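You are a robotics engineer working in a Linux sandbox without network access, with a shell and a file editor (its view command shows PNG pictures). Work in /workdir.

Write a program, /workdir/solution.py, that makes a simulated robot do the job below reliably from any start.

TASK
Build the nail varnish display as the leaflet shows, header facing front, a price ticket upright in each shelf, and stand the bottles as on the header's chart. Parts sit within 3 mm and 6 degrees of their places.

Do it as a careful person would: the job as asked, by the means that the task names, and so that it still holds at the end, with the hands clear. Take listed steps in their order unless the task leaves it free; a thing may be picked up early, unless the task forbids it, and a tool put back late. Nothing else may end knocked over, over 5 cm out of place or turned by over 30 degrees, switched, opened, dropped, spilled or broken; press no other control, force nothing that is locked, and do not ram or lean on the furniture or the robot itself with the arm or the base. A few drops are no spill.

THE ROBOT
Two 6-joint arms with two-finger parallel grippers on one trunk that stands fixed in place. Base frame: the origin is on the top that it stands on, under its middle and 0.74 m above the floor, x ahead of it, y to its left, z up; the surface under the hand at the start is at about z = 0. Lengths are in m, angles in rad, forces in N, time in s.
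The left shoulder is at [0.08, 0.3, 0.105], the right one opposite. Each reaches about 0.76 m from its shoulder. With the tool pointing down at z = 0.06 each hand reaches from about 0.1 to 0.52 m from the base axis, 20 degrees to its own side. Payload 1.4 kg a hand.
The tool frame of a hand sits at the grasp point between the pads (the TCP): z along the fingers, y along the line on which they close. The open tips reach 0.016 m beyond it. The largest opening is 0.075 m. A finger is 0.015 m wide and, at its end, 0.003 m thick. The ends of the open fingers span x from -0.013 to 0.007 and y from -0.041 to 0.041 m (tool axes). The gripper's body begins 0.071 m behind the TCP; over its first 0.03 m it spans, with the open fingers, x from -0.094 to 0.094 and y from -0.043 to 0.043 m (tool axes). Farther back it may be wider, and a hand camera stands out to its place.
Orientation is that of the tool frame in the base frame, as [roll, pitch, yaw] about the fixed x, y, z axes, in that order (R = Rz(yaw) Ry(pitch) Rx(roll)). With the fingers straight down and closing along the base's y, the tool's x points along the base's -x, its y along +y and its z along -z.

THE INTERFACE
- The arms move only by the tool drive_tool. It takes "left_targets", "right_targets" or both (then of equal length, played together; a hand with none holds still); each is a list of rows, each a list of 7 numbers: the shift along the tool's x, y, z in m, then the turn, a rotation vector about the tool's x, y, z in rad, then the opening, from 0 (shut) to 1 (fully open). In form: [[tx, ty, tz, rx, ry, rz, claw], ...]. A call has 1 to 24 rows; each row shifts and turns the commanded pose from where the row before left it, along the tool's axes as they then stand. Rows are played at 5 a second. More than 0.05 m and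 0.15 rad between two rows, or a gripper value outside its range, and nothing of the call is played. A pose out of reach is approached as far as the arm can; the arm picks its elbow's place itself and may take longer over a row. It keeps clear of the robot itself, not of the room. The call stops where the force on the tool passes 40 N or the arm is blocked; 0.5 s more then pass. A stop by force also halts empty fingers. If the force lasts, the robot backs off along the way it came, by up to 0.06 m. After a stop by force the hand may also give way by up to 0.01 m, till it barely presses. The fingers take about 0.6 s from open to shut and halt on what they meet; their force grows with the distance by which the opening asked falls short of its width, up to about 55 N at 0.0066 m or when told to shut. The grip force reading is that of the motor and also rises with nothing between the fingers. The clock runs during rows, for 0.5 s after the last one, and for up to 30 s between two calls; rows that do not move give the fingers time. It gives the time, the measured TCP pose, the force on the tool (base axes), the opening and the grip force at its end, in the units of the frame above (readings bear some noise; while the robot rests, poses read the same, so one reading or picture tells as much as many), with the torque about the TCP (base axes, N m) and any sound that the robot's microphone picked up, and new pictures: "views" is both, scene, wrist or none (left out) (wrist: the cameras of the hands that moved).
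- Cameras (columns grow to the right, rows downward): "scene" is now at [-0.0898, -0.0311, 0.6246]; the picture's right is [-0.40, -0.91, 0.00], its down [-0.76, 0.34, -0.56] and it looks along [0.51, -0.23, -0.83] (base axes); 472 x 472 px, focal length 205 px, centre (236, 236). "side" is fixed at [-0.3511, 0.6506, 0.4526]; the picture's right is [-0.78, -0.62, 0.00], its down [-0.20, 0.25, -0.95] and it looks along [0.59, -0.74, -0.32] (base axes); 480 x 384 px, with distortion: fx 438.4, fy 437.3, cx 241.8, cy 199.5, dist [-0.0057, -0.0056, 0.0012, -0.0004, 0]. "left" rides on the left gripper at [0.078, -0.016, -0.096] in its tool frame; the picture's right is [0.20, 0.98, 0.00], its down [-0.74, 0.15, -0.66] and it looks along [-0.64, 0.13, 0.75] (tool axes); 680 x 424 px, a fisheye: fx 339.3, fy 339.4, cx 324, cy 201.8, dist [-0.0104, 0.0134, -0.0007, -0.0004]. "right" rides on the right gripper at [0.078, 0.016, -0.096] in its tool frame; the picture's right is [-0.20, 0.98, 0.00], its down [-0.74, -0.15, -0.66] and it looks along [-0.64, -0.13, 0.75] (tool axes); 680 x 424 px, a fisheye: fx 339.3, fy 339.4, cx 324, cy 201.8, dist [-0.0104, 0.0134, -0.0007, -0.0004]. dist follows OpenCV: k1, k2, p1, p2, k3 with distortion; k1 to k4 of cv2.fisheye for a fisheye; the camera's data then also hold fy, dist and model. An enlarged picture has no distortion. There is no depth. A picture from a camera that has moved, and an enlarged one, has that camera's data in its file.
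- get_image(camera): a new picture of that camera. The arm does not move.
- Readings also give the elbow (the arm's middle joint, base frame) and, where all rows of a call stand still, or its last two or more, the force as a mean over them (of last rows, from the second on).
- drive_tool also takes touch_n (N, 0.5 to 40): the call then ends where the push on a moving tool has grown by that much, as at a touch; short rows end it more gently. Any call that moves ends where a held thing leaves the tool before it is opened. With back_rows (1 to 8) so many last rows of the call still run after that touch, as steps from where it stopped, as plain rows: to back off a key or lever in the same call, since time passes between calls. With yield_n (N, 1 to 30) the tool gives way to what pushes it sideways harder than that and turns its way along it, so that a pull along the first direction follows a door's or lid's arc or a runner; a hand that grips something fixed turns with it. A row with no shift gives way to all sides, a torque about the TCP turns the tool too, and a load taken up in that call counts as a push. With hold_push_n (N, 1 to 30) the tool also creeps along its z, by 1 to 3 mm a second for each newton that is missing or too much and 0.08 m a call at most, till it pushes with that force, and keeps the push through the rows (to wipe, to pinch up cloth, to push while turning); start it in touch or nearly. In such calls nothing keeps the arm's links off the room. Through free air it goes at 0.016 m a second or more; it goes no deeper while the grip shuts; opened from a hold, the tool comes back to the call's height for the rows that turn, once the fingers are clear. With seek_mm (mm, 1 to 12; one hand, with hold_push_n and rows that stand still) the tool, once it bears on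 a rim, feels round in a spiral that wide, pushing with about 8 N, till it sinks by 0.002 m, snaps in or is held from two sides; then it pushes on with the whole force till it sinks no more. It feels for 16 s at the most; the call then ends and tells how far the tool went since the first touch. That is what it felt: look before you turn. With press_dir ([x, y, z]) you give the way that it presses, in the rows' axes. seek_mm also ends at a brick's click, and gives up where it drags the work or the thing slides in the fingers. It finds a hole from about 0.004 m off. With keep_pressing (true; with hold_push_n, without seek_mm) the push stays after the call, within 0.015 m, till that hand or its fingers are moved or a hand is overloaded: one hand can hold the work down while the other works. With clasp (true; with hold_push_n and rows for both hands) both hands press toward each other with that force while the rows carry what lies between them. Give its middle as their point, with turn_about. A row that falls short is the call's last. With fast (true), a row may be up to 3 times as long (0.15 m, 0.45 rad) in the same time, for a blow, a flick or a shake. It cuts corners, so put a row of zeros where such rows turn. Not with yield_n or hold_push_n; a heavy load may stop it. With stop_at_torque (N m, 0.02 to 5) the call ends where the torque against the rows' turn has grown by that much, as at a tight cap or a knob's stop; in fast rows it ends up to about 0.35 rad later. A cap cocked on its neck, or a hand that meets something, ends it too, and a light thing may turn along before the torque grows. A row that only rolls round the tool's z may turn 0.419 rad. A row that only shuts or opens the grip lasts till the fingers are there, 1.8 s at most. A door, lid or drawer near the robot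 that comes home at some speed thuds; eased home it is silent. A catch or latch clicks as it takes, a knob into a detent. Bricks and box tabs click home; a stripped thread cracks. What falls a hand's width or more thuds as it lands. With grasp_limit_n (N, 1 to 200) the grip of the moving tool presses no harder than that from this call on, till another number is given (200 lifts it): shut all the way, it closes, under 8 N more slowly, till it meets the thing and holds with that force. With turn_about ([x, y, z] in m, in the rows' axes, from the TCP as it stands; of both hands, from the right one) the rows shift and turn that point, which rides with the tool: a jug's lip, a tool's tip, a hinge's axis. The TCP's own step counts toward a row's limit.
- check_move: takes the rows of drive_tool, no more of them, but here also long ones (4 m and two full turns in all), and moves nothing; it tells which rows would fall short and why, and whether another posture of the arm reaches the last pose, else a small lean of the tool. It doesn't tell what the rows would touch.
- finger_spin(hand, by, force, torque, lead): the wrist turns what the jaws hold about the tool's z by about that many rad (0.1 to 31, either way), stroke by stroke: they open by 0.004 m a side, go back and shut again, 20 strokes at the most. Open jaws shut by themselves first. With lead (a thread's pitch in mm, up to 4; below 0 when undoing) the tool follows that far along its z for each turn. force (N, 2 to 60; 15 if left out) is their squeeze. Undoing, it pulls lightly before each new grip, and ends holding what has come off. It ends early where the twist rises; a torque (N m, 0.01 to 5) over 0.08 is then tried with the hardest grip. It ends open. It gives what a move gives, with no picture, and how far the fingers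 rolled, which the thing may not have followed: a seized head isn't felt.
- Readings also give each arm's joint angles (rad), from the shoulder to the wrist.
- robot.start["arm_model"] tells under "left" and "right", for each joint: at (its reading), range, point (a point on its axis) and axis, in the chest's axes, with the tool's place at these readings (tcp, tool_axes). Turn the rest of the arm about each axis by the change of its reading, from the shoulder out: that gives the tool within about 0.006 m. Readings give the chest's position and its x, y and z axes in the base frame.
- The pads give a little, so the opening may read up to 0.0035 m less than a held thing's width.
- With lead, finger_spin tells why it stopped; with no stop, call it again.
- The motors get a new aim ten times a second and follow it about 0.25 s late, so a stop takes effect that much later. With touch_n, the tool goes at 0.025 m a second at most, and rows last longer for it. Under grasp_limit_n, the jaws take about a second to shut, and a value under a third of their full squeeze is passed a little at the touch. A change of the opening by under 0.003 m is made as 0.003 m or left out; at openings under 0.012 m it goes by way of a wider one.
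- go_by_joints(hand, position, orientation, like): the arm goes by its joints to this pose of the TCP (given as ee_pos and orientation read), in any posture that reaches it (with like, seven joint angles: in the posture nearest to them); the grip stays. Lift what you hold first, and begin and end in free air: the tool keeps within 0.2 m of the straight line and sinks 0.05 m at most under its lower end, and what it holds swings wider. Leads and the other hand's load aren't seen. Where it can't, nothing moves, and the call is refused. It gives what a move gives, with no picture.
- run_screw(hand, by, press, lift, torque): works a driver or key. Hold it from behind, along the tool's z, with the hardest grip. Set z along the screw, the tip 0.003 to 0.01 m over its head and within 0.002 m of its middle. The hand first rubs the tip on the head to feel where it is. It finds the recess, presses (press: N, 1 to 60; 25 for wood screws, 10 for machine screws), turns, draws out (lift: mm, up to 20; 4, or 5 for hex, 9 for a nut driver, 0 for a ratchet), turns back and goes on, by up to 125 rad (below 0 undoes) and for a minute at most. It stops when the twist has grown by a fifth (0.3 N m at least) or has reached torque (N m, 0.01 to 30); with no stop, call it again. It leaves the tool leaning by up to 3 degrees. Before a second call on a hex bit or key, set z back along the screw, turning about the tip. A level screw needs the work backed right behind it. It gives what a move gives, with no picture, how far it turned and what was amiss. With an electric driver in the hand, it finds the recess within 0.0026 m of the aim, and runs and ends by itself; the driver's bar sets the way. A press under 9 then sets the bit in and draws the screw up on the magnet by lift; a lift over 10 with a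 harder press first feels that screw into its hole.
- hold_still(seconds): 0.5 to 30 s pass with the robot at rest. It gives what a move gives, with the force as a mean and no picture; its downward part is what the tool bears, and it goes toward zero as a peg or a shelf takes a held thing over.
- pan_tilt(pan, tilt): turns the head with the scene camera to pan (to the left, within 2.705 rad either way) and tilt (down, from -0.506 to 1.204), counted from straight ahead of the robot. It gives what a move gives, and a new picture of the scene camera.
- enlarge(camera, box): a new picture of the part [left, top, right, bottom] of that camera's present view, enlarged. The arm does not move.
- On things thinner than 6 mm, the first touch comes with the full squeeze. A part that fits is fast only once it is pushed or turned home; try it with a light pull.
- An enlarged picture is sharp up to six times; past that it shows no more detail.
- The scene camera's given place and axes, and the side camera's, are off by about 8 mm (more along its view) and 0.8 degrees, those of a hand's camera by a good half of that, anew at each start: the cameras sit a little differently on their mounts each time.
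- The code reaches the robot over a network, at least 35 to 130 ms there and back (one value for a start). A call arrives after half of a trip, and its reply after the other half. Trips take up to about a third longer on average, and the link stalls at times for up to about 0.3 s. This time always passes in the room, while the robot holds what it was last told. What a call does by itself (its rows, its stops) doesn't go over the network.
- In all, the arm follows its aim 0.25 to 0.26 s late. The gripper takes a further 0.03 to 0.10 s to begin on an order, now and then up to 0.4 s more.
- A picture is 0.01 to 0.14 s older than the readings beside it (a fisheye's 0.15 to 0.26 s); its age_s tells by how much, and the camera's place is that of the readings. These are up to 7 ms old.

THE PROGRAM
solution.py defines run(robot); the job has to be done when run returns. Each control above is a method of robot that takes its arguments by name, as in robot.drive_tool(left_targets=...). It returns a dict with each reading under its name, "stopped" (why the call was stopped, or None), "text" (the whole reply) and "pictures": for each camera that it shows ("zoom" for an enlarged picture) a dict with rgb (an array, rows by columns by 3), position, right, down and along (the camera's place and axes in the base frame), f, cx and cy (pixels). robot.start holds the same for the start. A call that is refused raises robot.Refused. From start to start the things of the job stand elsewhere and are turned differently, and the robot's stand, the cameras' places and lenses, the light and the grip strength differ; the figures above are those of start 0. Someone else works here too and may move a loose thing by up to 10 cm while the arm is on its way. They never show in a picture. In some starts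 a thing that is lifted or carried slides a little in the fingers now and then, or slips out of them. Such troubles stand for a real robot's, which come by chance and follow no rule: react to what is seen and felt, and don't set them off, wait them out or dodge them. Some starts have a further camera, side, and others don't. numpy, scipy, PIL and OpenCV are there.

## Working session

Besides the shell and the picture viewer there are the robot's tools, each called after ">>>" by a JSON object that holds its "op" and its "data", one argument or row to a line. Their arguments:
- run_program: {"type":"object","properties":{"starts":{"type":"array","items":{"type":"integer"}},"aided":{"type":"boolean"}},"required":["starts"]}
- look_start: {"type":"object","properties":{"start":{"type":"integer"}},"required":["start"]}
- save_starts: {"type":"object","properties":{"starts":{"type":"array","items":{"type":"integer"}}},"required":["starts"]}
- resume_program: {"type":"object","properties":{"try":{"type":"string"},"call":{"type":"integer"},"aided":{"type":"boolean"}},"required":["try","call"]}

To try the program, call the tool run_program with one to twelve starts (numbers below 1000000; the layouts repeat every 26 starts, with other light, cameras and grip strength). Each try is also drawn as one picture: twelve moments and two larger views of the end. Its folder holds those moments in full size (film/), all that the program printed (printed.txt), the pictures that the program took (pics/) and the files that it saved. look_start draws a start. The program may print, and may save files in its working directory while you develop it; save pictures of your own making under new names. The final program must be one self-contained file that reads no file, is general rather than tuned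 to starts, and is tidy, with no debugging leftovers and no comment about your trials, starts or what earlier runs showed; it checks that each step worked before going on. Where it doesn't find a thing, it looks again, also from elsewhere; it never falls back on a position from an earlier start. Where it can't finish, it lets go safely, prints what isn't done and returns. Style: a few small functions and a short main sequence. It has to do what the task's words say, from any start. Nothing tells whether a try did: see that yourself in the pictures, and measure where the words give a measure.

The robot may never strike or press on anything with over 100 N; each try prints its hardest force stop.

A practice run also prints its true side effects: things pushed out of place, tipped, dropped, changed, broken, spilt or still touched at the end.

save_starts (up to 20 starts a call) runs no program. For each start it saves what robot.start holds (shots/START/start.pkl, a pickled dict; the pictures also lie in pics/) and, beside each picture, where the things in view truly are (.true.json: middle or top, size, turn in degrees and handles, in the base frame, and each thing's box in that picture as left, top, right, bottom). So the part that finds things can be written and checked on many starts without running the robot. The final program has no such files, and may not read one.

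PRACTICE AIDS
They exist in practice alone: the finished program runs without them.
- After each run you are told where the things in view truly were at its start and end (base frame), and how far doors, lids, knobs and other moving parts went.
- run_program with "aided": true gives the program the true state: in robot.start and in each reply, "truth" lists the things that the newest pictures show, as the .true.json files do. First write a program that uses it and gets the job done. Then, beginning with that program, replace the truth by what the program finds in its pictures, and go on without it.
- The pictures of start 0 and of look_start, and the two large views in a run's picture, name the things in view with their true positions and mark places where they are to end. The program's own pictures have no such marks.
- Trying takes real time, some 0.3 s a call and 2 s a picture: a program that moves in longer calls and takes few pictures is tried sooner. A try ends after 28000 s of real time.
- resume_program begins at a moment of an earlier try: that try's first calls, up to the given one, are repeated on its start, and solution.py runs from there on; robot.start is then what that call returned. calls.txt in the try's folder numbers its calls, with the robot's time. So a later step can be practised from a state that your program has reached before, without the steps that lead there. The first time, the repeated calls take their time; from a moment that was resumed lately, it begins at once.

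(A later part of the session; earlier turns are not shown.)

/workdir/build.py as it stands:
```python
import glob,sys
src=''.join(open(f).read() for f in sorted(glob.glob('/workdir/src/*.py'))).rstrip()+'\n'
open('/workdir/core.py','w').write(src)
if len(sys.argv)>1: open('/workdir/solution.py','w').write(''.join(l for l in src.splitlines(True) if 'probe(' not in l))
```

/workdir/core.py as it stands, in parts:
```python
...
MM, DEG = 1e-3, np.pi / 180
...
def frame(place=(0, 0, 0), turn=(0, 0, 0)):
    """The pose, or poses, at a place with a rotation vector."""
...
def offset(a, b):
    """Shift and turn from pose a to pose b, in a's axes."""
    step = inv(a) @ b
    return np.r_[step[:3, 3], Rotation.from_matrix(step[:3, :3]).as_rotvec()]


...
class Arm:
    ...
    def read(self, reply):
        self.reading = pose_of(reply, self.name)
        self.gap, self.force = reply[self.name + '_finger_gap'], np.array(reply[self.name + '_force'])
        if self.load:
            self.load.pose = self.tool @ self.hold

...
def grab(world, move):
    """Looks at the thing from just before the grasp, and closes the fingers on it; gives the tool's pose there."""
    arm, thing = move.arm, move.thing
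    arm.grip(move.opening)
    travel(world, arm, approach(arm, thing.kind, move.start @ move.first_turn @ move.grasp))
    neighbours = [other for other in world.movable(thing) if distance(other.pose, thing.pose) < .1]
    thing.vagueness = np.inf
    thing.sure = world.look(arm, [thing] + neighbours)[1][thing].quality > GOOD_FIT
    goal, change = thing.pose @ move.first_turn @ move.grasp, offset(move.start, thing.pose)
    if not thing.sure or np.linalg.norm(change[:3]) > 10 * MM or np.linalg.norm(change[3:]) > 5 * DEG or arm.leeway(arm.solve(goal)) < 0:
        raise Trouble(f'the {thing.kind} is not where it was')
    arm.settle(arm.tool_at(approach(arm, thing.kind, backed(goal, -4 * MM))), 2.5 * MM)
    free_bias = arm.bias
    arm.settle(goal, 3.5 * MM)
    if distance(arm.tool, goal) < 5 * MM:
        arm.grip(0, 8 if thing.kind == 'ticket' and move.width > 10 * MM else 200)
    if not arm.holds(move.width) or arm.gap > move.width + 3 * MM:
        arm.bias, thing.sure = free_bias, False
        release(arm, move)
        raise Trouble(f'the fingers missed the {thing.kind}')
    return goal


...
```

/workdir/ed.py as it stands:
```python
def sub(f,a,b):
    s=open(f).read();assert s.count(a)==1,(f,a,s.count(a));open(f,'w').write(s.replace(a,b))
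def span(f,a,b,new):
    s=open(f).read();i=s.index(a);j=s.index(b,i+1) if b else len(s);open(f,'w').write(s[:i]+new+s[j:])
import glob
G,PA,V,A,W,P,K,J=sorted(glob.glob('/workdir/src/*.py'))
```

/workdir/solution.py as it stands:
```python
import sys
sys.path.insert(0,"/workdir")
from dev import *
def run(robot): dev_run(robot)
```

View /workdir/pics/a.png

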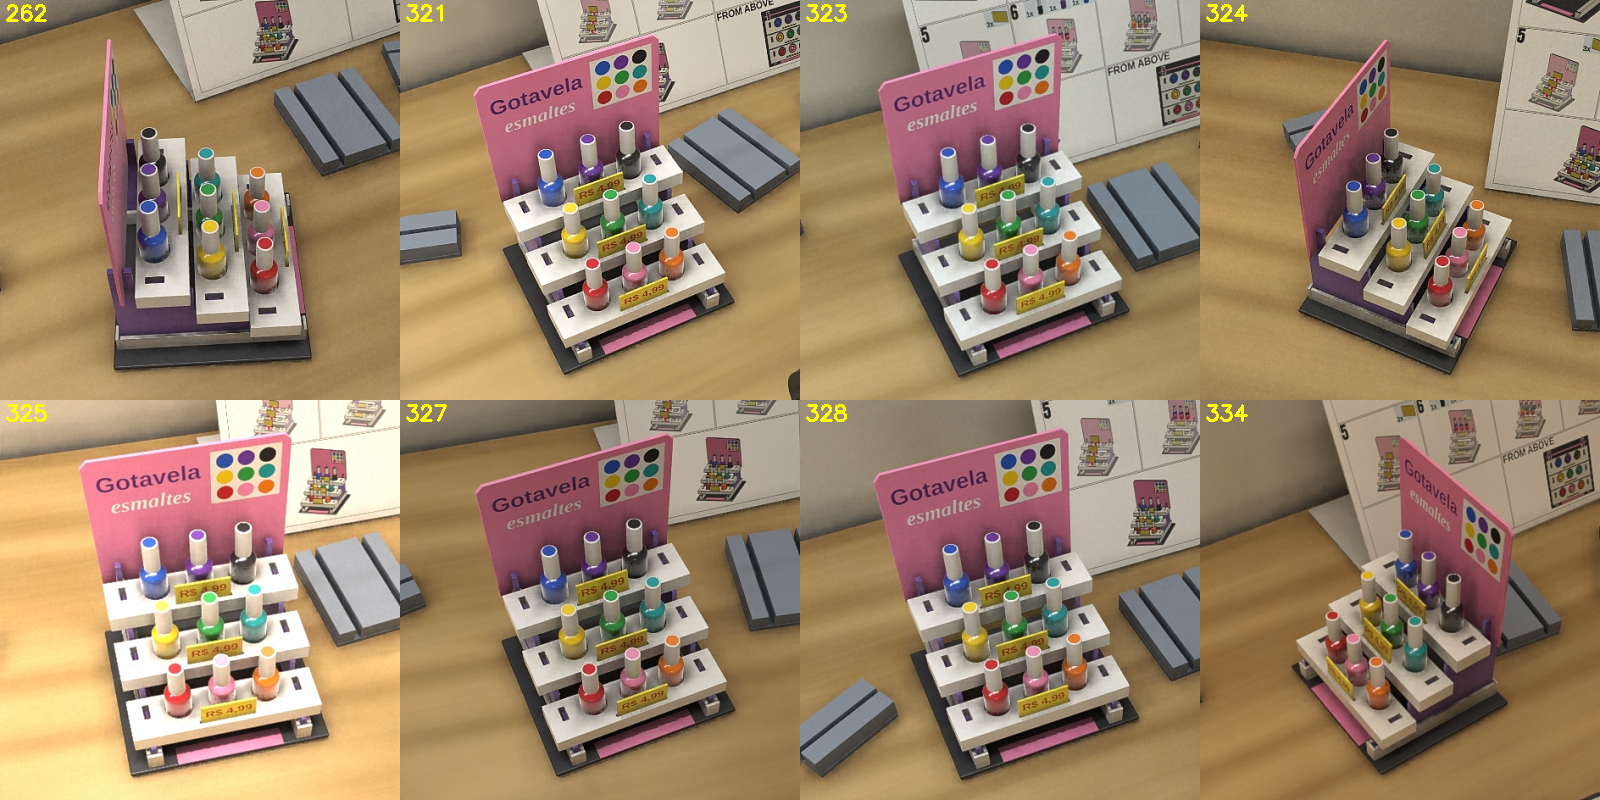

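```bash
cd /workdir; grep -n -A70 'MOVE side 0' runs/049_start324/log.txt | cut -c1-170 | head -110
```

```text
28: 298  174 c129 MOVE side 0 right 1.1 (432 -142 6 y-79) -> (319 116 6 y-14) pad(0 22 56) w5 tilt 30
29- 312  204 c136 look 023 right ba:0.64/0.17 si:0.67/0.71 
30- 322  220 c147 look 024 right si*:0.70/0.29 
31- 322  220 c147   gap 4.2 hold -0.1 0.1 -1.0 0.2 -0.0 -0.2
32- 332  227 c152 look 025 right ba:0.78/0.35 si*:0.79/0.42 
33- 346  243 c159 look 026 right ba:0.78/0.29 si*:0.75/0.43 
34- 353  251 c163    peck goal 10 -0.2 -0.6 22.1 0.7 -0.4 -0.1 aside [0. 0.] way 0
35- 355  251 c164 look 027 right ba:0.76/0.33 si*:0.79/0.43 
36- 355  251 c164    peck goal 10 1.7 1.5 22.1 1.8 -0.9 -0.1 aside [0. 0.] way 0
37- 367  265 c172    peck goal 10 0.2 0.9 13.3 0.3 -0.2 0.1 aside [-0.1  0.3] way 0
38- 370  265 c173 look 028 right ba:0.72/0.31 si*:0.73/0.29 
39- 370  265 c173    peck goal 10 -0.1 0.9 13.6 0.3 -0.3 0.1 aside [-0.1  0.3] way 0
40- 382  279 c181    peck goal 10 -0.3 -0.3 16.0 0.3 -0.1 0.1 aside [-0.3 -0.7] way 0
41- 384  279 c182 look 029 right ba:0.71/0.31 si*:0.84/0.43 
42- 384  279 c182    peck goal 10 0.5 0.3 16.3 1.6 -0.4 0.1 aside [-0.3 -0.7] way 0
43- 396  293 c190    peck goal 10 -0.8 0.2 18.1 0.4 -0.4 -0.0 aside [-0.5 -0.3] way 0
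44- 397  293 c191 look 030 right ba:0.72/0.30 si*:0.75/0.29 
45- 398  293 c191    peck goal 10 -1.5 0.1 18.5 -0.2 -0.3 0.1 aside [-0.5 -0.3] way 0
46- 410  307 c199    peck goal 10 -0.1 -0.8 13.4 0.0 -0.1 0.0 aside [-0.  -0.3] way 0
47- 412  307 c200 look 031 right ba:0.73/0.30 si*:0.80/0.43 
48- 412  307 c200    peck goal 10 0.4 -0.3 13.3 0.7 -0.2 0.0 aside [-0.  -0.3] way 0
49- 417  314 c204   lower 18.2 calls 46
50- 422  317 c207 look 032 right ba:0.78/0.31 si*:0.74/0.43 
51- 436  332 c214 look 033 right ba:0.78/0.31 si*:0.74/0.43 
52- 443  340 c218    peck goal 10 -0.1 0.3 12.1 0.2 -0.2 -0.1 aside [0. 0.] way 0
53- 446  343 c220    peck goal 2 -0.5 -0.9 9.8 0.1 -0.3 -0.1 aside [0. 0.] way 0
54- 449  343 c221 look 034 right ba:0.71/0.35 si*:0.73/0.29 
55- 449  343 c221    peck goal 2 -0.4 -0.0 9.9 0.6 -0.5 -0.0 aside [0. 0.] way 0
56- 459  354 c227    peck goal 7 -0.3 0.5 12.0 0.4 -0.2 0.1 aside [-0.5  0.2] way 0
57- 460  354 c228 look 035 right ba:0.74/0.29 si*:0.80/0.36 
58- 460  354 c228    peck goal 7 0.4 2.7 12.9 2.6 -0.9 0.2 aside [-0.5  0.2] way 0
59- 474  369 c236    peck goal 10 -0.9 1.1 18.7 0.6 -0.2 0.0 aside [-0.8  0.1] way 0
60- 477  369 c237 look 036 right ba:0.71/0.29 si*:0.72/0.31 
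61- 477  369 c237    peck goal 10 -1.6 -0.1 18.5 -0.4 0.2 0.1 aside [-0.8  0.1] way 0
62- 490  383 c245    peck goal 10 1.4 -0.7 19.5 0.6 -0.3 -0.1 aside [ 0.5 -1. ] way 0
63- 491  383 c246 look 037 right ba:0.72/0.33 si*:0.83/0.43 
64- 491  383 c246    peck goal 10 2.4 -1.4 19.2 -0.1 -0.2 -0.2 aside [ 0.5 -1. ] way 0
65- 504  397 c254    peck goal 10 1.7 0.3 19.7 1.0 -0.4 -0.1 aside [ 0.5 -0.7] way 0
66- 506  397 c255 look 038 right ba:0.73/0.32 si*:0.85/0.43 
67- 506  397 c255    peck goal 10 1.6 0.5 20.2 1.0 -0.4 -0.1 aside [ 0.5 -0.7] way 0
68- 518  411 c263    peck goal 10 0.4 -0.3 15.2 0.6 -0.2 -0.0 aside [-1.2 -0.3] way 0
69- 520  411 c264 look 039 right ba:0.73/0.32 si*:0.84/0.42 
70- 520  411 c264    peck goal 10 0.0 0.4 15.4 0.9 -0.5 -0.1 aside [-1.2 -0.3] way 0
71- 525  418 c268   lower 18.9 calls 55
72- 529  421 c271 look 040 right ba:0.78/0.30 si*:0.80/0.44 
73- 542  436 c278 look 041 right ba:0.75/0.30 si*:0.70/0.44 
74- 549  444 c282    peck goal 10 1.5 0.1 18.7 0.6 -0.3 -0.1 aside [0. 0.] way 0
75- 550  444 c283 look 042 right ba:0.74/0.32 si*:0.81/0.43 
76- 550  444 c283    peck goal 10 2.1 0.1 19.6 0.4 -0.6 -0.2 aside [0. 0.] way 0
77- 560  454 c289    peck goal 2 0.2 -1.0 1.2 -0.2 -0.1 -0.0 aside [0. 0.] way 0
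78- 562  457 c291    peck goal -3 0.7 -1.1 1.4 0.1 -0.2 -0.1 aside [0. 0.] way 0
79- 562  457 c291   lower 1.4 calls 14
80- 564  457 c292 look 043 right ba:0.72/0.34 si*:0.73/0.28 
81- 569  464 c299 look 044 right ba:0.77/0.35 si0:0.69/0.69 
82- 569  464 c299   placed 0.2 -0.0 -0.2 -0.1 0.1 -0.0
83- 569  464 c299 CHECKPOINT
84- 569  464 c299 MOVE side 1 right 1.1 (421 -86 5 y-78) -> (456 83 6 y-13) pad(0 22 56) w5 tilt 40
85- 573  470 c304 look 045 right ba:0.73/0.32 si:0.71/0.72 
86- 582  486 c315 look 046 right ba:0.68/0.22 si*:0.78/0.46 
87- 582  486 c315   gap 4.2 hold -0.3 3.5 0.8 0.5 0.1 -0.2
88- 588  492 c318 look 047 right ba:0.72/0.23 si*:0.73/0.46 
89- 600  507 c324   settle 6 4.1 -0.6 3.4 -0.2 0.6 0.4 bias 1.6 3.7 10.0 1.4 -1.2 0.1
90- 601  507 c325 look 048 right ba:0.71/0.24 si*:0.83/0.45 
91- 607  514 c329    peck goal 10 0.0 0.4 13.2 0.2 -0.2 -0.2 aside [0. 0.] way 0
92- 610  518 c331    peck goal 2 -0.3 -0.3 7.7 0.1 -0.3 -0.1 aside [0. 0.] way 0
93- 611  518 c332 look 049 right ba:0.69/0.22 si*:0.73/0.30 
94- 611  518 c332    peck goal 2 0.2 0.3 8.1 0.4 -0.4 0.0 aside [0. 0.] way 0
95- 620  528 c338    peck goal 5 -0.6 0.6 12.2 0.2 -0.3 0.1 aside [0.3 0.2] way 0
96- 622  528 c339 look 050 right ba:0.71/0.22 si*:0.77/0.31 
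97- 622  528 c339    peck goal 5 -0.0 0.5 12.3 0.2 -0.3 0.0 aside [0.3 0.2] way 0
98- 634  542 c347    peck goal 10 0.8 0.3 14.4 0.3 -0.2 0.1 aside [ 0.5 -0.4] way 0
```

```bash
cd /workdir && awk '$3 ~ /^c/ {c=substr($3,2)+0; if (c>=640 && c<=705) print}' runs/049_start324/log.txt | cut -c1-190; echo; awk '$3 ~ /^c/ {c=substr($3,2)+0; if (c>=545 && c<=720) print}' runs/049_start334/log.txt | grep -v peck | cut -c1-190
```

```text
1003  972 c640 look 093 right ti0:0.73/0.68 
1003  972 c640   placed -0.7 0.4 -1.4 0.1 -0.1 0.5
1007  976 c643 look 094 right ba:0.50/0.25 
1007  976 c643 CHECKPOINT
1008  976 c643 MOVE ticket 1 right 1.6 (392 -279 9 y-63) -> (382 74 64 y-14) pad(10 0 26) w2 tilt 45
1014  988 c650 look 095 right ti:0.66/0.55 bo:0.53/1.00 
1014  988 c650 TROUBLE in grab the ticket is not where it was
1015  988 c650 MOVE ticket 1 right 1.7 (393 -279 6 y-63) -> (382 74 64 y-14) pad(0 0 26) w2 tilt -30
1022 1003 c659 look 096 right ba:0.69/0.10 ti:0.81/1.00 bo:0.66/0.57 
1022 1003 c659 TROUBLE in grab the ticket is not where it was
1022 1003 c659 MOVE ticket 1 right 1.8 (484 -233 8 y118) -> (382 74 64 y-14) pad(0 0 26) w2 tilt -30
1026 1009 c664 look 097 right ti:0.74/0.75 
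1026 1009 c664 TROUBLE in grab the ticket is not where it was
1026 1009 c664 MOVE ticket 1 right 2.1 (396 -275 7 y-62) -> (382 74 64 y-14) pad(10 0 26) w2 tilt 45
1032 1020 c671 look 098 right ti:0.55/0.79 bo:0.53/1.00 
1032 1020 c671 TROUBLE in grab the ticket is not where it was
1032 1020 c671 MOVE ticket 1 right 2.2 (392 -276 6 y-63) -> (382 74 64 y-14) pad(10 0 26) w2 tilt -15
1039 1034 c680 look 099 right ba:0.76/0.09 ti:0.81/1.00 bo:0.53/1.00 
1039 1034 c680 TROUBLE in grab the ticket is not where it was
1040 1034 c680 MOVE ticket 1 right 2.5 (396 -276 6 y-62) -> (382 74 64 y-14) pad(0 0 26) w2 tilt -30
1043 1041 c685 look 100 right ba:0.71/0.08 ti:0.89/1.00 bo:0.69/0.58 
1051 1052 c694 look 101 right ba:0.67/0.10 ti*:0.86/0.28 
1051 1052 c694   gap 1.2 hold -1.1 -0.5 -2.4 0.0 1.4 -0.1
1058 1058 c697 look 102 right ba:0.66/0.12 ti*:0.79/0.39 sh1:0.75/0.48 
1073 1072 c704 look 103 right ba:0.84/0.06 ti*:0.76/0.38 sh1:0.80/0.53 

1005  923 c549 look 087 right he0:0.56/0.69 
1005  923 c549   placed 0.0 -0.2 0.7 0.9 -0.8 -1.6
1005  923 c549 CHECKPOINT
1006  923 c549 MOVE ticket 0 right 1.8 (400 -634 7 y-126) -> (410 -331 92 y-177) pad(0 0 26) w2 tilt 15
1011  935 c556 look 088 right ti:0.84/0.39 
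1011  935 c556 TROUBLE in grab the ticket is not where it was
1012  935 c556 MOVE ticket 0 right 2.0 (398 -632 6 y-126) -> (410 -331 92 y-177) pad(0 0 26) w2 tilt 15
1016  940 c561 look 089 right ti:0.81/0.41 
1016  940 c561 TROUBLE in grab the ticket is not where it was
1016  940 c561 MOVE ticket 0 right 2.0 (397 -632 6 y54) -> (410 -331 92 y-177) pad(-10 0 26) w2 tilt 15
1020  946 c566 look 090 right ti:0.84/0.52 
1030  964 c579 look 091 right ti*:0.84/0.32 
1030  964 c579   gap 1.2 hold -0.8 -0.5 -0.7 -0.1 0.5 -0.3
1042  977 c586 look 092 right ti*:0.85/0.63 sh2:0.80/0.59 
1056  992 c593 look 093 right ti*:0.85/0.61 sh2:0.80/0.67 
1069 1004 c599   lower -2.3 calls 7
1070 1004 c600 look 094 right ti*:0.86/0.37 sh2:0.78/0.52 
1076 1010 c607 look 095 right ti0:0.72/0.66 
1076 1010 c607   placed -0.9 0.1 -0.2 0.1 -0.5 0.4
1080 1014 c610 look 096 right ba:0.62/0.10 
1080 1014 c610 CHECKPOINT
1080 1014 c610 MOVE ticket 1 right 1.4 (400 -634 7 y-126) -> (408 -285 64 y-177) pad(0 0 26) w2 tilt 0
1087 1025 c617 look 097 right ba:0.72/0.07 ti:0.17/0.54 
1087 1025 c617 TROUBLE in grab the ticket is not where it was
1099 1032 c630 survey missing []
1106 1045 c633 look 099 right  
1111 1045 c633 err ba(17,7) si(46,149) si(51,205) sh(293,-155) sh(33,-169) sh(-174,-177) he(-99,-316) ti(56,-27) ti(16,2) ti(18,-0) bo(14,8) bo(14,8) bo(14,5) bo(15,7) bo(15,7) bo(15,4)
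1111 1045 c633 scene error 1.5 3.2 1.7 -0.8 0.8 -0.3
1111 1045 c633 MOVE ticket 1 right 2.7 (439 -663 6 y54) -> (408 -285 64 y-177) pad(-10 0 26) w2 tilt 30
1118 1060 c640 look 100 right ti:0.69/1.00 
1118 1060 c640 TROUBLE in grab the ticket is not where it was
1118 1060 c640 MOVE ticket 1 right 4.1 (439 -662 6 y54) -> (408 -285 64 y-177) pad(10 0 26) w2 tilt 0
1125 1073 c647 look 101 right ba:0.58/0.14 ti:0.74/0.84 
1137 1093 c662 look 102 right ba:0.59/0.18 ti*:0.78/0.61 
1137 1093 c662   gap 1.2 hold 0.5 -0.5 0.7 -0.2 0.1 -0.0
1146 1103 c667 look 103 right ti*:0.80/0.61 sh1:0.77/0.67 
1159 1118 c673   settle 6 -1.4 0.2 -4.6 0.2 -0.4 -0.1 bias 3.4 1.2 0.7 0.2 -0.4 -0.3
1160 1118 c674 look 104 right ti*:0.79/0.61 sh1:0.76/0.66 
1173 1130 c680   lower -2.4 calls 7
1175 1130 c681 look 105 right ti*:0.80/0.34 sh1:0.75/0.59 
1181 1136 c688 look 106 right ti1:0.76/0.70 
1181 1136 c688   placed 1.5 -0.9 -1.3 0.1 0.3 0.3
1185 1141 c691 look 107 right ba:0.62/0.14 
1185 1141 c691 CHECKPOINT
1186 1141 c691 MOVE ticket 2 right 3.9 (482 -694 8 y55) -> (406 -240 36 y-176) pad(0 0 26) w2 tilt 0
1192 1153 c698 look 108 right ti:0.65/0.83 
1192 1153 c698 TROUBLE in grab the ticket is not where it was
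1192 1153 c698 MOVE ticket 2 right 6.5 (485 -695 6 y54) -> (406 -240 36 y-176) pad(0 0 26) w50 tilt 30
1197 1162 c705 look 109 right ti:0.60/0.81 
1197 1162 c705 TROUBLE in grab the ticket is not where it was
1197 1162 c705 MOVE ticket 2 right 7.1 (485 -695 7 y54) -> (406 -240 36 y-176) pad(0 0 26) w50 tilt 42
1200 1167 c710 look 110 right ti:0.64/0.81 
```

```bash
cd /workdir && awk '$3 ~ /^c/ {c=substr($3,2)+0; if (c>=895 && c<=960) print}' runs/049_start324/log.txt | cut -c1-190; echo; awk '$3 ~ /^c/ {c=substr($3,2)+0; if (c>=315 && c<=410) print}' runs/049_start334/log.txt | grep -v peck | cut -c1-190
```

```text
1381 1355 c899 look 136 right ba:0.65/0.16 bo:0.59/1.00 bo:0.64/1.00 bo:0.54/1.00 
1389 1369 c910 look 137 right ba:0.67/0.18 bo*:0.53/0.68 sh2:0.55/0.35 
1389 1369 c910   gap 13.2 hold -1.5 0.4 -0.2 -0.1 0.2 0.1
1395 1377 c915 look 138 right bo*:0.65/0.78 sh2:0.67/0.36 
1395 1377 c915 TROUBLE in place the bottle has slid too far in the fingers
1397 1377 c916 look 139 right bo*:0.65/0.78 
1397 1377 c916   gap 13.2 hold 0.0 0.0 0.0 -0.0 -0.0 -0.0
1403 1383 c919 look 140 right ba:0.51/0.17 bo*:0.58/0.75 
1409 1390 c924 look 141 right ba:0.53/0.14 bo*:0.61/0.77 
1415 1398 c928    peck goal 2 0.2 -0.4 1.3 0.1 -0.2 0.0 aside [0. 0.] way 0
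1417 1400 c930    peck goal -3 -1.6 0.7 0.1 0.3 0.3 -0.3 aside [0. 0.] way 0
1417 1400 c930   lower 0.1 calls 7
1418 1400 c931 look 142 right ba:0.53/0.15 bo*:0.60/0.76 
1423 1407 c938 look 143 right ba:0.55/0.15 bo:0.67/1.00 
1423 1407 c938   placed -0.3 -1.4 -1.5 0.1 0.0 -0.3
1423 1407 c938 TROUBLE in carry the bottle has not reached its place
1423 1407 c938 MOVE bottle 2 right 1.5 (190 -70 -1 y102) -> (437 129 92 y-14) pad(0 0 52) w14 tilt 48
1427 1413 c943 look 144 right ba:0.63/0.16 bo:0.58/1.00 bo:0.63/1.00 bo:0.51/1.00 
1435 1427 c954 look 145 right ba:0.67/0.19 bo*:0.53/0.72 sh2:0.56/0.36 
1435 1427 c954   gap 13.2 hold -1.9 0.6 0.7 0.1 0.2 0.1
1441 1434 c959 look 146 right bo*:0.56/0.73 sh2:0.69/0.37 

 725  581 c320 look 054 right ba:0.77/0.25 sh0:0.84/0.86 
 725  581 c320   placed 0.2 0.3 0.1 0.1 0.0 0.3
 725  581 c320 CHECKPOINT
 726  581 c320 MOVE shelf 1 right 1.2 (387 -81 -1 y-87) -> (410 -301 58 y-176) pad(0 0 15) w43 tilt 20
 731  590 c327 look 055 right sh:0.90/0.86 
 739  605 c338 look 056 right sh*:0.81/0.79 
 739  605 c338   gap 42.1 hold 0.5 0.6 -0.3 0.1 0.0 -0.0
 741  608 c340 STOPPED stopped in row 7 (right hand): the held thing left the tool; the commanded pose is now the measured one
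 741  608 c340 TEXT stopped in row 7 (right hand): the held thing left the tool; the commanded pose is now the measured one
 741  608 c340 TROUBLE in place right arm: stopped in row 7 (right hand): the held thing left the tool; the commanded pose is now the measured one
 742  608 c341 look 057 right sh*:0.08/0.59 
 742  608 c341 TROUBLE in carry the shelf has left the fingers
 766  616 c354 survey missing []
 775  638 c357 look 059 right ba:0.76/0.30 
 780  638 c357 err ba(17,6) si(45,149) si(50,205) sh(286,9) sh(26,-5) sh(18,5) he(15,5) ti(14,4) ti(-23,31) ti(15,6) bo(14,8) bo(14,8) bo(14,5) bo(15,7) bo(15,7) bo(15,4)
 780  638 c357 scene error 1.6 2.2 1.7 -0.7 0.8 -0.3
 780  638 c357 MOVE shelf 1 right 1.2 (399 -92 0 y-98) -> (409 -301 58 y-176) pad(0 0 15) w43 tilt 20
 787  653 c364 look 060 right sh:0.88/0.85 
 798  674 c379 look 061 right sh*:0.80/0.80 
 798  674 c379   gap 42.5 hold -0.6 0.8 3.1 0.1 0.2 0.1
 805  682 c384 look 062 right ba:0.73/0.10 sh*:0.76/0.80 si0:0.89/0.13 si1:0.68/0.11 
 813  692 c389 look 063 right ba:0.69/0.08 sh*:0.77/0.79 si0:0.92/0.12 si1:0.85/0.10 
 823  704 c395   lower 0.4 calls 7
 824  704 c396 look 064 right ba:0.70/0.10 sh*:0.77/0.79 si0:0.83/0.11 si1:0.90/0.11 
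 830  711 c403 look 065 right ba:0.72/0.11 sh1:0.79/0.86 
 830  711 c403   placed -0.1 0.4 -0.3 0.1 0.0 -0.1
 830  711 c403 CHECKPOINT
 832  711 c403 MOVE shelf None right 2.6 (598 -74 -1 y87) -> (181 -100 0 y138) pad(-60 0 15) w43 tilt -25
 839  723 c410 look 066 right ba:0.70/0.09 sh:0.91/0.62 
```

```bash
cd /workdir && python3 - <<'E'
from ed import *
sub(K,"""    goal, change = thing.pose @ move.first_turn @ move.grasp, offset(move.start, thing.pose)
""","""    if thing.kind == 'ticket':  # the fingers will undo its lean
        thing.pose = thing.pose @ frame(Z * 13 * MM, -X * offset(move.start, thing.pose)[3]) @ frame(-Z * 13 * MM)
    goal, change = thing.pose @ move.first_turn @ move.grasp, offset(move.start, thing.pose)
""")
E
python3 build.py; python3 -m pyflakes core.py 2>&1 | head; awk 'length>130' core.py | wc -l; awk 'length>140' core.py | wc -l;  awk 'length>120' core.py | wc -l
python3 - <<'E'
import re,ast
s=open('/workdir/core.py').read()
t=ast.parse(s)
names=set()
for n in ast.walk(t):
    if isinstance(n,(ast.FunctionDef,ast.ClassDef)): names.add(n.name)
    if isinstance(n,ast.Name) and isinstance(n.ctx,ast.Store): names.add(n.id)
    if isinstance(n,ast.Attribute) and isinstance(n.ctx,ast.Store): names.add(n.attr)
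for n in sorted(names):
    if len(re.findall(r'\b'+re.escape(n)+r'\b',s))<2: print('unused',n)
fs=[(n.end_lineno-n.lineno+1,n.name) for n in ast.walk(t) if isinstance(n,ast.FunctionDef)]
print(len(fs),sorted(fs)[::-1][:14])
E
```

```text
python3.13: No module named pyflakes
27
1
78
unused span
212 [(32, 'route'), (32, 'place'), (30, 'lower'), (27, '__init__'), (26, 'calibrate'), (25, 'detect'), (23, 'play'), (23, 'grab'), (21, 'track'), (20, 'table_mosaic'), (18, 'discover'), (17, 'travel'), (17, 'look'), (17, 'follow_load')]
```

```bash
cd /workdir && cp -r src src_049 && grep -n '.\{121,\}' src/*.py | sed 's/^src\///' | awk -F: '{print length($0)-length($1)-length($2)-2 " " $0}' | cut -c1-190
```

```text
131 1_geometry.py:58:    return np.asarray(points) @ np.swapaxes(pose[..., :3, :3], -1, -2) + (pose[..., None, :3, 3] if pose.ndim > 2 else pose[:3, 3])
122 1_geometry.py:113:    return np.c_[apply(pose, boxes[:, :3]), boxes[:, 3:6], (pose[:3, :3] @ boxes[:, 6:].reshape(-1, 3, 3)).reshape(-1, 9)]
126 1_geometry.py:126:    return np.concatenate([function(some) for some in np.array_split(flat, len(flat) // 3000 + 1)]).reshape(points.shape[:-1])
121 2_parts.py:14:        self.edges = np.vstack([self.edges] + [np.r_[(a + (b - a) * (k + .5) / count) * MM, rest] for k in range(count)])
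127 2_parts.py:67:    shape = Shape('purple', [(0, y, z) for y, top in ((-74, 22), (-50, 31), (-28, 48), (-4, 59), (18, 76), (42, 87), (75, 108))
136 3_vision.py:38:        seen[seen] = ~behind_boxes(self.eye, points[seen], boxes, .7 * MM) & ~behind_balls(self.eye, points[seen], self.balls, 1.5 * MM)
121 3_vision.py:68:                layers.append(np.pad(cv2.GaussianBlur(share ** 3 * strength / (strength + 8), (0, 0), 1)[1:-1, 1:-1], 1))
121 3_vision.py:82:    """Points and directions, in the part's axes, of the edges in view, and their share of those that face the camera."""
135 3_vision.py:155:        self.quality = match[rows, best].mean() / shape.crisp * min(1, (tinted.sum() + 2) / ((.85 if broad else .5) * len(tinted) + 2))
129 3_vision.py:189:    best = fits[np.argmax([fit.quality - .004 * drift @ np.linalg.solve(covariance, drift) for fit, drift in zip(fits, drifts)])]
121 3_vision.py:226:        scores = edge_scores(view, edges[:, :3], edges[:, 3:6], poses, 3 * MM * (2 if count < 50 else 1), edges[:, 6:12])
131 4_arm.py:5:JOINT_RANGE = np.array([(-2.5, 2.5), (-1.536, 2.059), (ELBOW_KINK + .1, 3.054), (-1.536, 1.536), (-1.536, 1.536), (-2.059, 2.059)])
124 4_arm.py:8:SWING = np.outer([1.4, 1.4, 1.4, 1, .6, .2, -.1, -.4, -.4, -.4], np.eye(6)[0]) * DEG  # takes up the first joint's wide play
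129 4_arm.py:28:    out, side, up = cos * axes[..., 0, :] + sin * axes[..., 1, :], cos * axes[..., 1, :] - sin * axes[..., 0, :], axes[..., 2, :]
129 4_arm.py:46:    return np.vstack(body + [row_of_balls((-44, 0, -110), (-44, 0, -175), 31), row_of_balls((-85, -8, -102), (-85, 8, -102), 16),
127 4_arm.py:47:                             row_of_balls((-15, 0, -125), (70, side * 15, -114), 8), np.array([89, side * 18, -110, 19]) * MM])
122 4_arm.py:50:FINGER_ROWS = ((14.5, -4, 1.5), (9, -9, 2), (2, -16, 2.5), (-6, -23, 3.2), (-15, -31, 4.8), (-26, -40, 7), (-38, -52, 10),
133 4_arm.py:52:FINGER_BALLS = np.vstack([row_of_balls((7 - r, way * r, z), (back, way * r, z), r) for z, back, r in FINGER_ROWS for way in (-1, 1)])
133 4_arm.py:115:        """Joints for the tool poses; where the wrist needs it, the hand is tipped outward about the pivots, by no more than most."""
128 4_arm.py:117:        joints = np.array([self.solve(frame(pivots, axes * lean) @ frame(-pivots) @ tools) for lean in np.linspace(0, most, 5)])
121 4_arm.py:121:        """How far, in rad, the joints are from their stops, from a straight elbow and from a wrist over the shoulder."""
134 4_arm.py:133:        to_arms = [(np.linalg.norm(apply(inv(link), centres)[..., None, :] - GUARDED_ARM[:, :3], axis=-1) - GUARDED_ARM[:, 3]).min(-1)
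121 4_arm.py:141:        parts = [*zip([np.broadcast_to(self.stand, tool.shape)] + links, ARM_BALLS + (self.hand,)), (tool, FINGER_BALLS)]
126 4_arm.py:164:        """Sends a row for each set of joints, with the shortest call first. A few rows that would fall short are left out."""
129 4_arm.py:195:        """Follows a path. A shake on every joint takes the friction out of them; it fades at the end and rests between calls."""
136 4_arm.py:204:        """Joints along the straight ways from where the tool is through these poses; at the first, the arm may swing in from a side."""
124 5_world.py:30:        """Takes a pose that is news, or seen from nearer and steeper. A find is sure once it is seen from a second side."""
125 5_world.py:72:    pieces = [robot.enlarge(camera='scene', box=[x, y, x + side, y + side])['pictures']['zoom'] for x, y in corners.tolist()]
122 5_world.py:98:        unlike = np.linalg.norm(tints - usual, axis=-1) / np.linalg.norm(usual) + (value < .35 * np.median(value[middle]))
122 5_world.py:100:        self.on_table = np.maximum.accumulate(((unlike < .18) & ~self.armed).sum(0) > 6)  # a wall stands at its right end
121 5_world.py:135:                i, j, k = (slice(max(0, n - 6), n + 7) for n in np.round((centre - self.CORNER) / self.CELL).astype(int))
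124 5_world.py:149:    """The things, the room and the arms, with a Kalman filter over the arms' errors and the place of the display's base."""
127 5_world.py:158:        shared = np.vstack([np.block([[np.eye(3), -np.cross(arm.shoulder[:3, 3], np.eye(3)).T], [np.zeros((3, 3)), np.eye(3)]])
138 5_world.py:228:        near, *far = (track(view, 'base', self.base.pose, spread((size, size, 2), (.3, .3, size / 3)), boxes) for size in (4, 20, 50, 50))
126 5_world.py:257:        """Takes a picture with a hand's camera and learns from it, of these things or of all; gives the view and the fits."""
130 5_world.py:269:            fits.update(self.observe(view, [thing for thing in (self.things if things is None else things) if thing not in fits]))
131 5_world.py:305:            anchored = any(fit.quality > GOOD_FIT and fit.seen > .15 for fit in fits.values())  # else only lengthwise shifts count
131 5_world.py:312:        edge_on = kind == 'header' and breadth(view.eye, kind, arm.load.pose) < .3  # its plain end does not tell how far off it is
133 5_world.py:314:        searches = [(0, 3, 3, .75), (0, 6, 10, .75), (0, 5, 22, .52)] + [(aside, 7, 4, .65) for aside in (-20, 20, -40, 40, -60, 60)]
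131 5_world.py:318:                wider = track(view, kind, guess, restated(spread((.3 if edge_on else shift, 1, shift), (1, turn, 1)), pads), boxes)
121 5_world.py:367:        """Fits a thing near where it should be; one that has not been handled yet may also stand the other way round."""
140 5_world.py:376:        fit = max((track(view, thing.kind, guess @ frame(turn=X * lean), covariance, boxes) for lean in leans), key=lambda fit: fit.quality)
141 5_world.py:406:                apart = box_distance(apply(fit.pose, balls[:, :3]) + Z * 4 * MM, boxes_of_all(self.things)) > np.minimum(balls[:, 3], 3 * MM)
121 6_planner.py:10:    apart = (outer ** 2).sum(-1)[..., None] + (inner ** 2).sum(-1)[..., None, :] - 2 * outer @ np.swapaxes(inner, -1, -2)
133 6_planner.py:42:    passable = (rooms.min(0) > min(rooms[0, 0] - 2 * MM, 10 * MM)) & (arm.leeway(ways).min(0) >= min(DEG, arm.leeway(joints)) - 1e-6)
124 6_planner.py:102:    tools = pointing(np.zeros(3), *(RANDOM.uniform(*limits, count) * DEG for limits in ((-180, 180), (-20, 70), (-45, 45))))
123 6_planner.py:108:    chosen = chosen[clearance(world, arm, joints[chosen], arm.gap, boxes, True) > (30 if arm.calibrated else 65) * MM][:80]
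124 6_planner.py:109:    boxes, (centres, radii), scores = world.boxes(arm.load, subject), arm.balls(joints[chosen], arm.gap), .3 * steep[chosen]
127 6_planner.py:111:        scores[k] -= (behind_boxes(eye, points, boxes, 0) | behind_balls(eye, points, np.c_[centres[k], radii], 5 * MM)).mean()
131 6_planner.py:121:HARDEST_STEPS = [('header', 0), ('ticket', 0), ('side', 0), ('side', 1), ('bottle', 0), ('bottle', 2), ('ticket', 2), ('shelf', 2),
137 6_planner.py:143:                & (box_distance(apply(backed(tools, back * MM), FINGER_BALLS[:, :3]), shape.boxes) > FINGER_BALLS[:, 3] + 4 * MM).all(1))
128 6_planner.py:152:        """The part's turns for each grasp. It leans about its foot where it is placed, and about the pads where it is taken."""
136 6_planner.py:160:            grasps.tools, grasps.widths, grasps.openings, grasps.costs = (np.array([value]) for value in (inv(arm.hold), *arm.pinch, 0))
127 6_planner.py:166:    'side': Grasps('side', pinches([(0, -5, 36), (0, 22, 56), (0, 45, 64)], (90, -90), range(-20, 70, 10), 5, 10), 18, 30, 45),
122 6_planner.py:210:        joints, gaps = stations(arm, kind, pose, tools[able], placing), np.broadcast_to(grasps.openings, able.shape)[able]
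125 6_planner.py:213:        tight = np.where(spare > np.minimum(room, 3 * MM) - 1e-6, 3 * MM / np.maximum(np.minimum(room, spare), MM), CLEARING)
124 6_planner.py:214:        costs[able] = np.where((room > 1.5 * MM * caution) & (leeway > 2 * DEG * caution), tight + 3 * DEG / leeway, np.inf)
126 6_planner.py:222:    return [thing for thing in things if (box_distance(apply(poses, balls[:, :3]), thing.boxes) < balls[:, 3] + margin).any()]
122 6_planner.py:233:    """One arm's way to take a thing from a start to a target with one grasp; the cost is infinite where there is none."""
122 6_planner.py:240:        picking, starts = (0, ends) if arm.load else options(world, arm, thing.kind, start, False, *boxes, costs < np.inf)
138 6_planner.py:252:        way = slide(self.start, self.target) if kind == 'base' else np.array([self.start @ self.first_turn, self.target @ self.last_turn])
121 6_planner.py:260:    moves = [Move(world, arm, thing, thing.pose if start is None else start, target) for arm in arms for thing in things]
136 6_planner.py:268:    return (np.min([box_distance(centres, boxes)] + [world.room.clearance(arm, centres) for arm in world.arms], 0) - balls[:, 3]).min(1)
121 6_planner.py:273:    poses = frame(RANDOM.uniform((.12, -.5, 0), (.5, .45, 0), (count, 3)), Z * RANDOM.uniform(-np.pi, np.pi, (count, 1)))
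125 6_planner.py:280:    boxes, found = np.vstack([world.boxes(thing), *(placed(plate, pose) for pose in slide(world.base.pose, world.site))]), []
125 6_planner.py:281:    for spot in np.vstack([free_spots(world, thing.kind, boxes, margin, 800)[:100] for margin in (40 * MM, SWEEP + 3 * MM)]):
127 6_planner.py:336:        placing = np.array([options(world, arm, kind, site @ SEATS[kind][number], True, fixed)[0] for arm in world.ready_arms])
140 6_planner.py:338:            costs = [min((picking[thing] + placing).min(), min(picking[thing].min(), 2) + placing.min() + 2) for thing in world.loose(kind)]
137 6_planner.py:340:            costs = [(pick_costs(world, thing, fixed, picking[thing] + placing < np.inf) + placing).min() for thing in world.loose(kind)]
123 6_planner.py:352:    best, lowest, fixed, efforts = base.pose, site_cost(world, base.pose, picking, np.inf), world.boxes(base, *movable), []
137 6_planner.py:357:            effort = 4 + 2 * len(covered('base', way, movable, SWEEP)) + 15 * distance(site, base.pose) + abs(offset(base.pose, site)[5])
131 7_skills.py:4:GROPES = np.outer([0, 1, -1, 2, -2, 0], [4 * MM, 2.2 * MM])  # beside its aim, where the header is tried along and across its slots
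128 7_skills.py:6:WIGGLE = np.array([np.sqrt(np.sin(t)) * np.array([5 * MM * np.cos(4 * t), 5 * MM * np.sin(4 * t), 0, 0, 0, DEG * np.sin(3 * t)])
137 7_skills.py:21:    if not thing.sure or np.linalg.norm(change[:3]) > 10 * MM or np.linalg.norm(change[3:]) > 5 * DEG or arm.leeway(arm.solve(goal)) < 0:
123 7_skills.py:45:    """The base is too heavy to hang from one rail, so that rail is only eased up, and the base is drawn over the table."""
124 7_skills.py:96:    """Feels the load down into its seat; gives how high it stays. Where it is held up it is wiggled, or else aimed anew."""
128 7_skills.py:148:    swing = max((-1, 1), key=lambda side: clearance(world, arm, arm.aimed + side * SWING[0], arm.gap, world.boxes(thing), True))
137 7_skills.py:201:            if tries or arm.leeway(arm.solve(raised(move.target, GRASPS[move.thing.kind].hover) @ move.last_turn @ inv(arm.hold))) < DEG:
```

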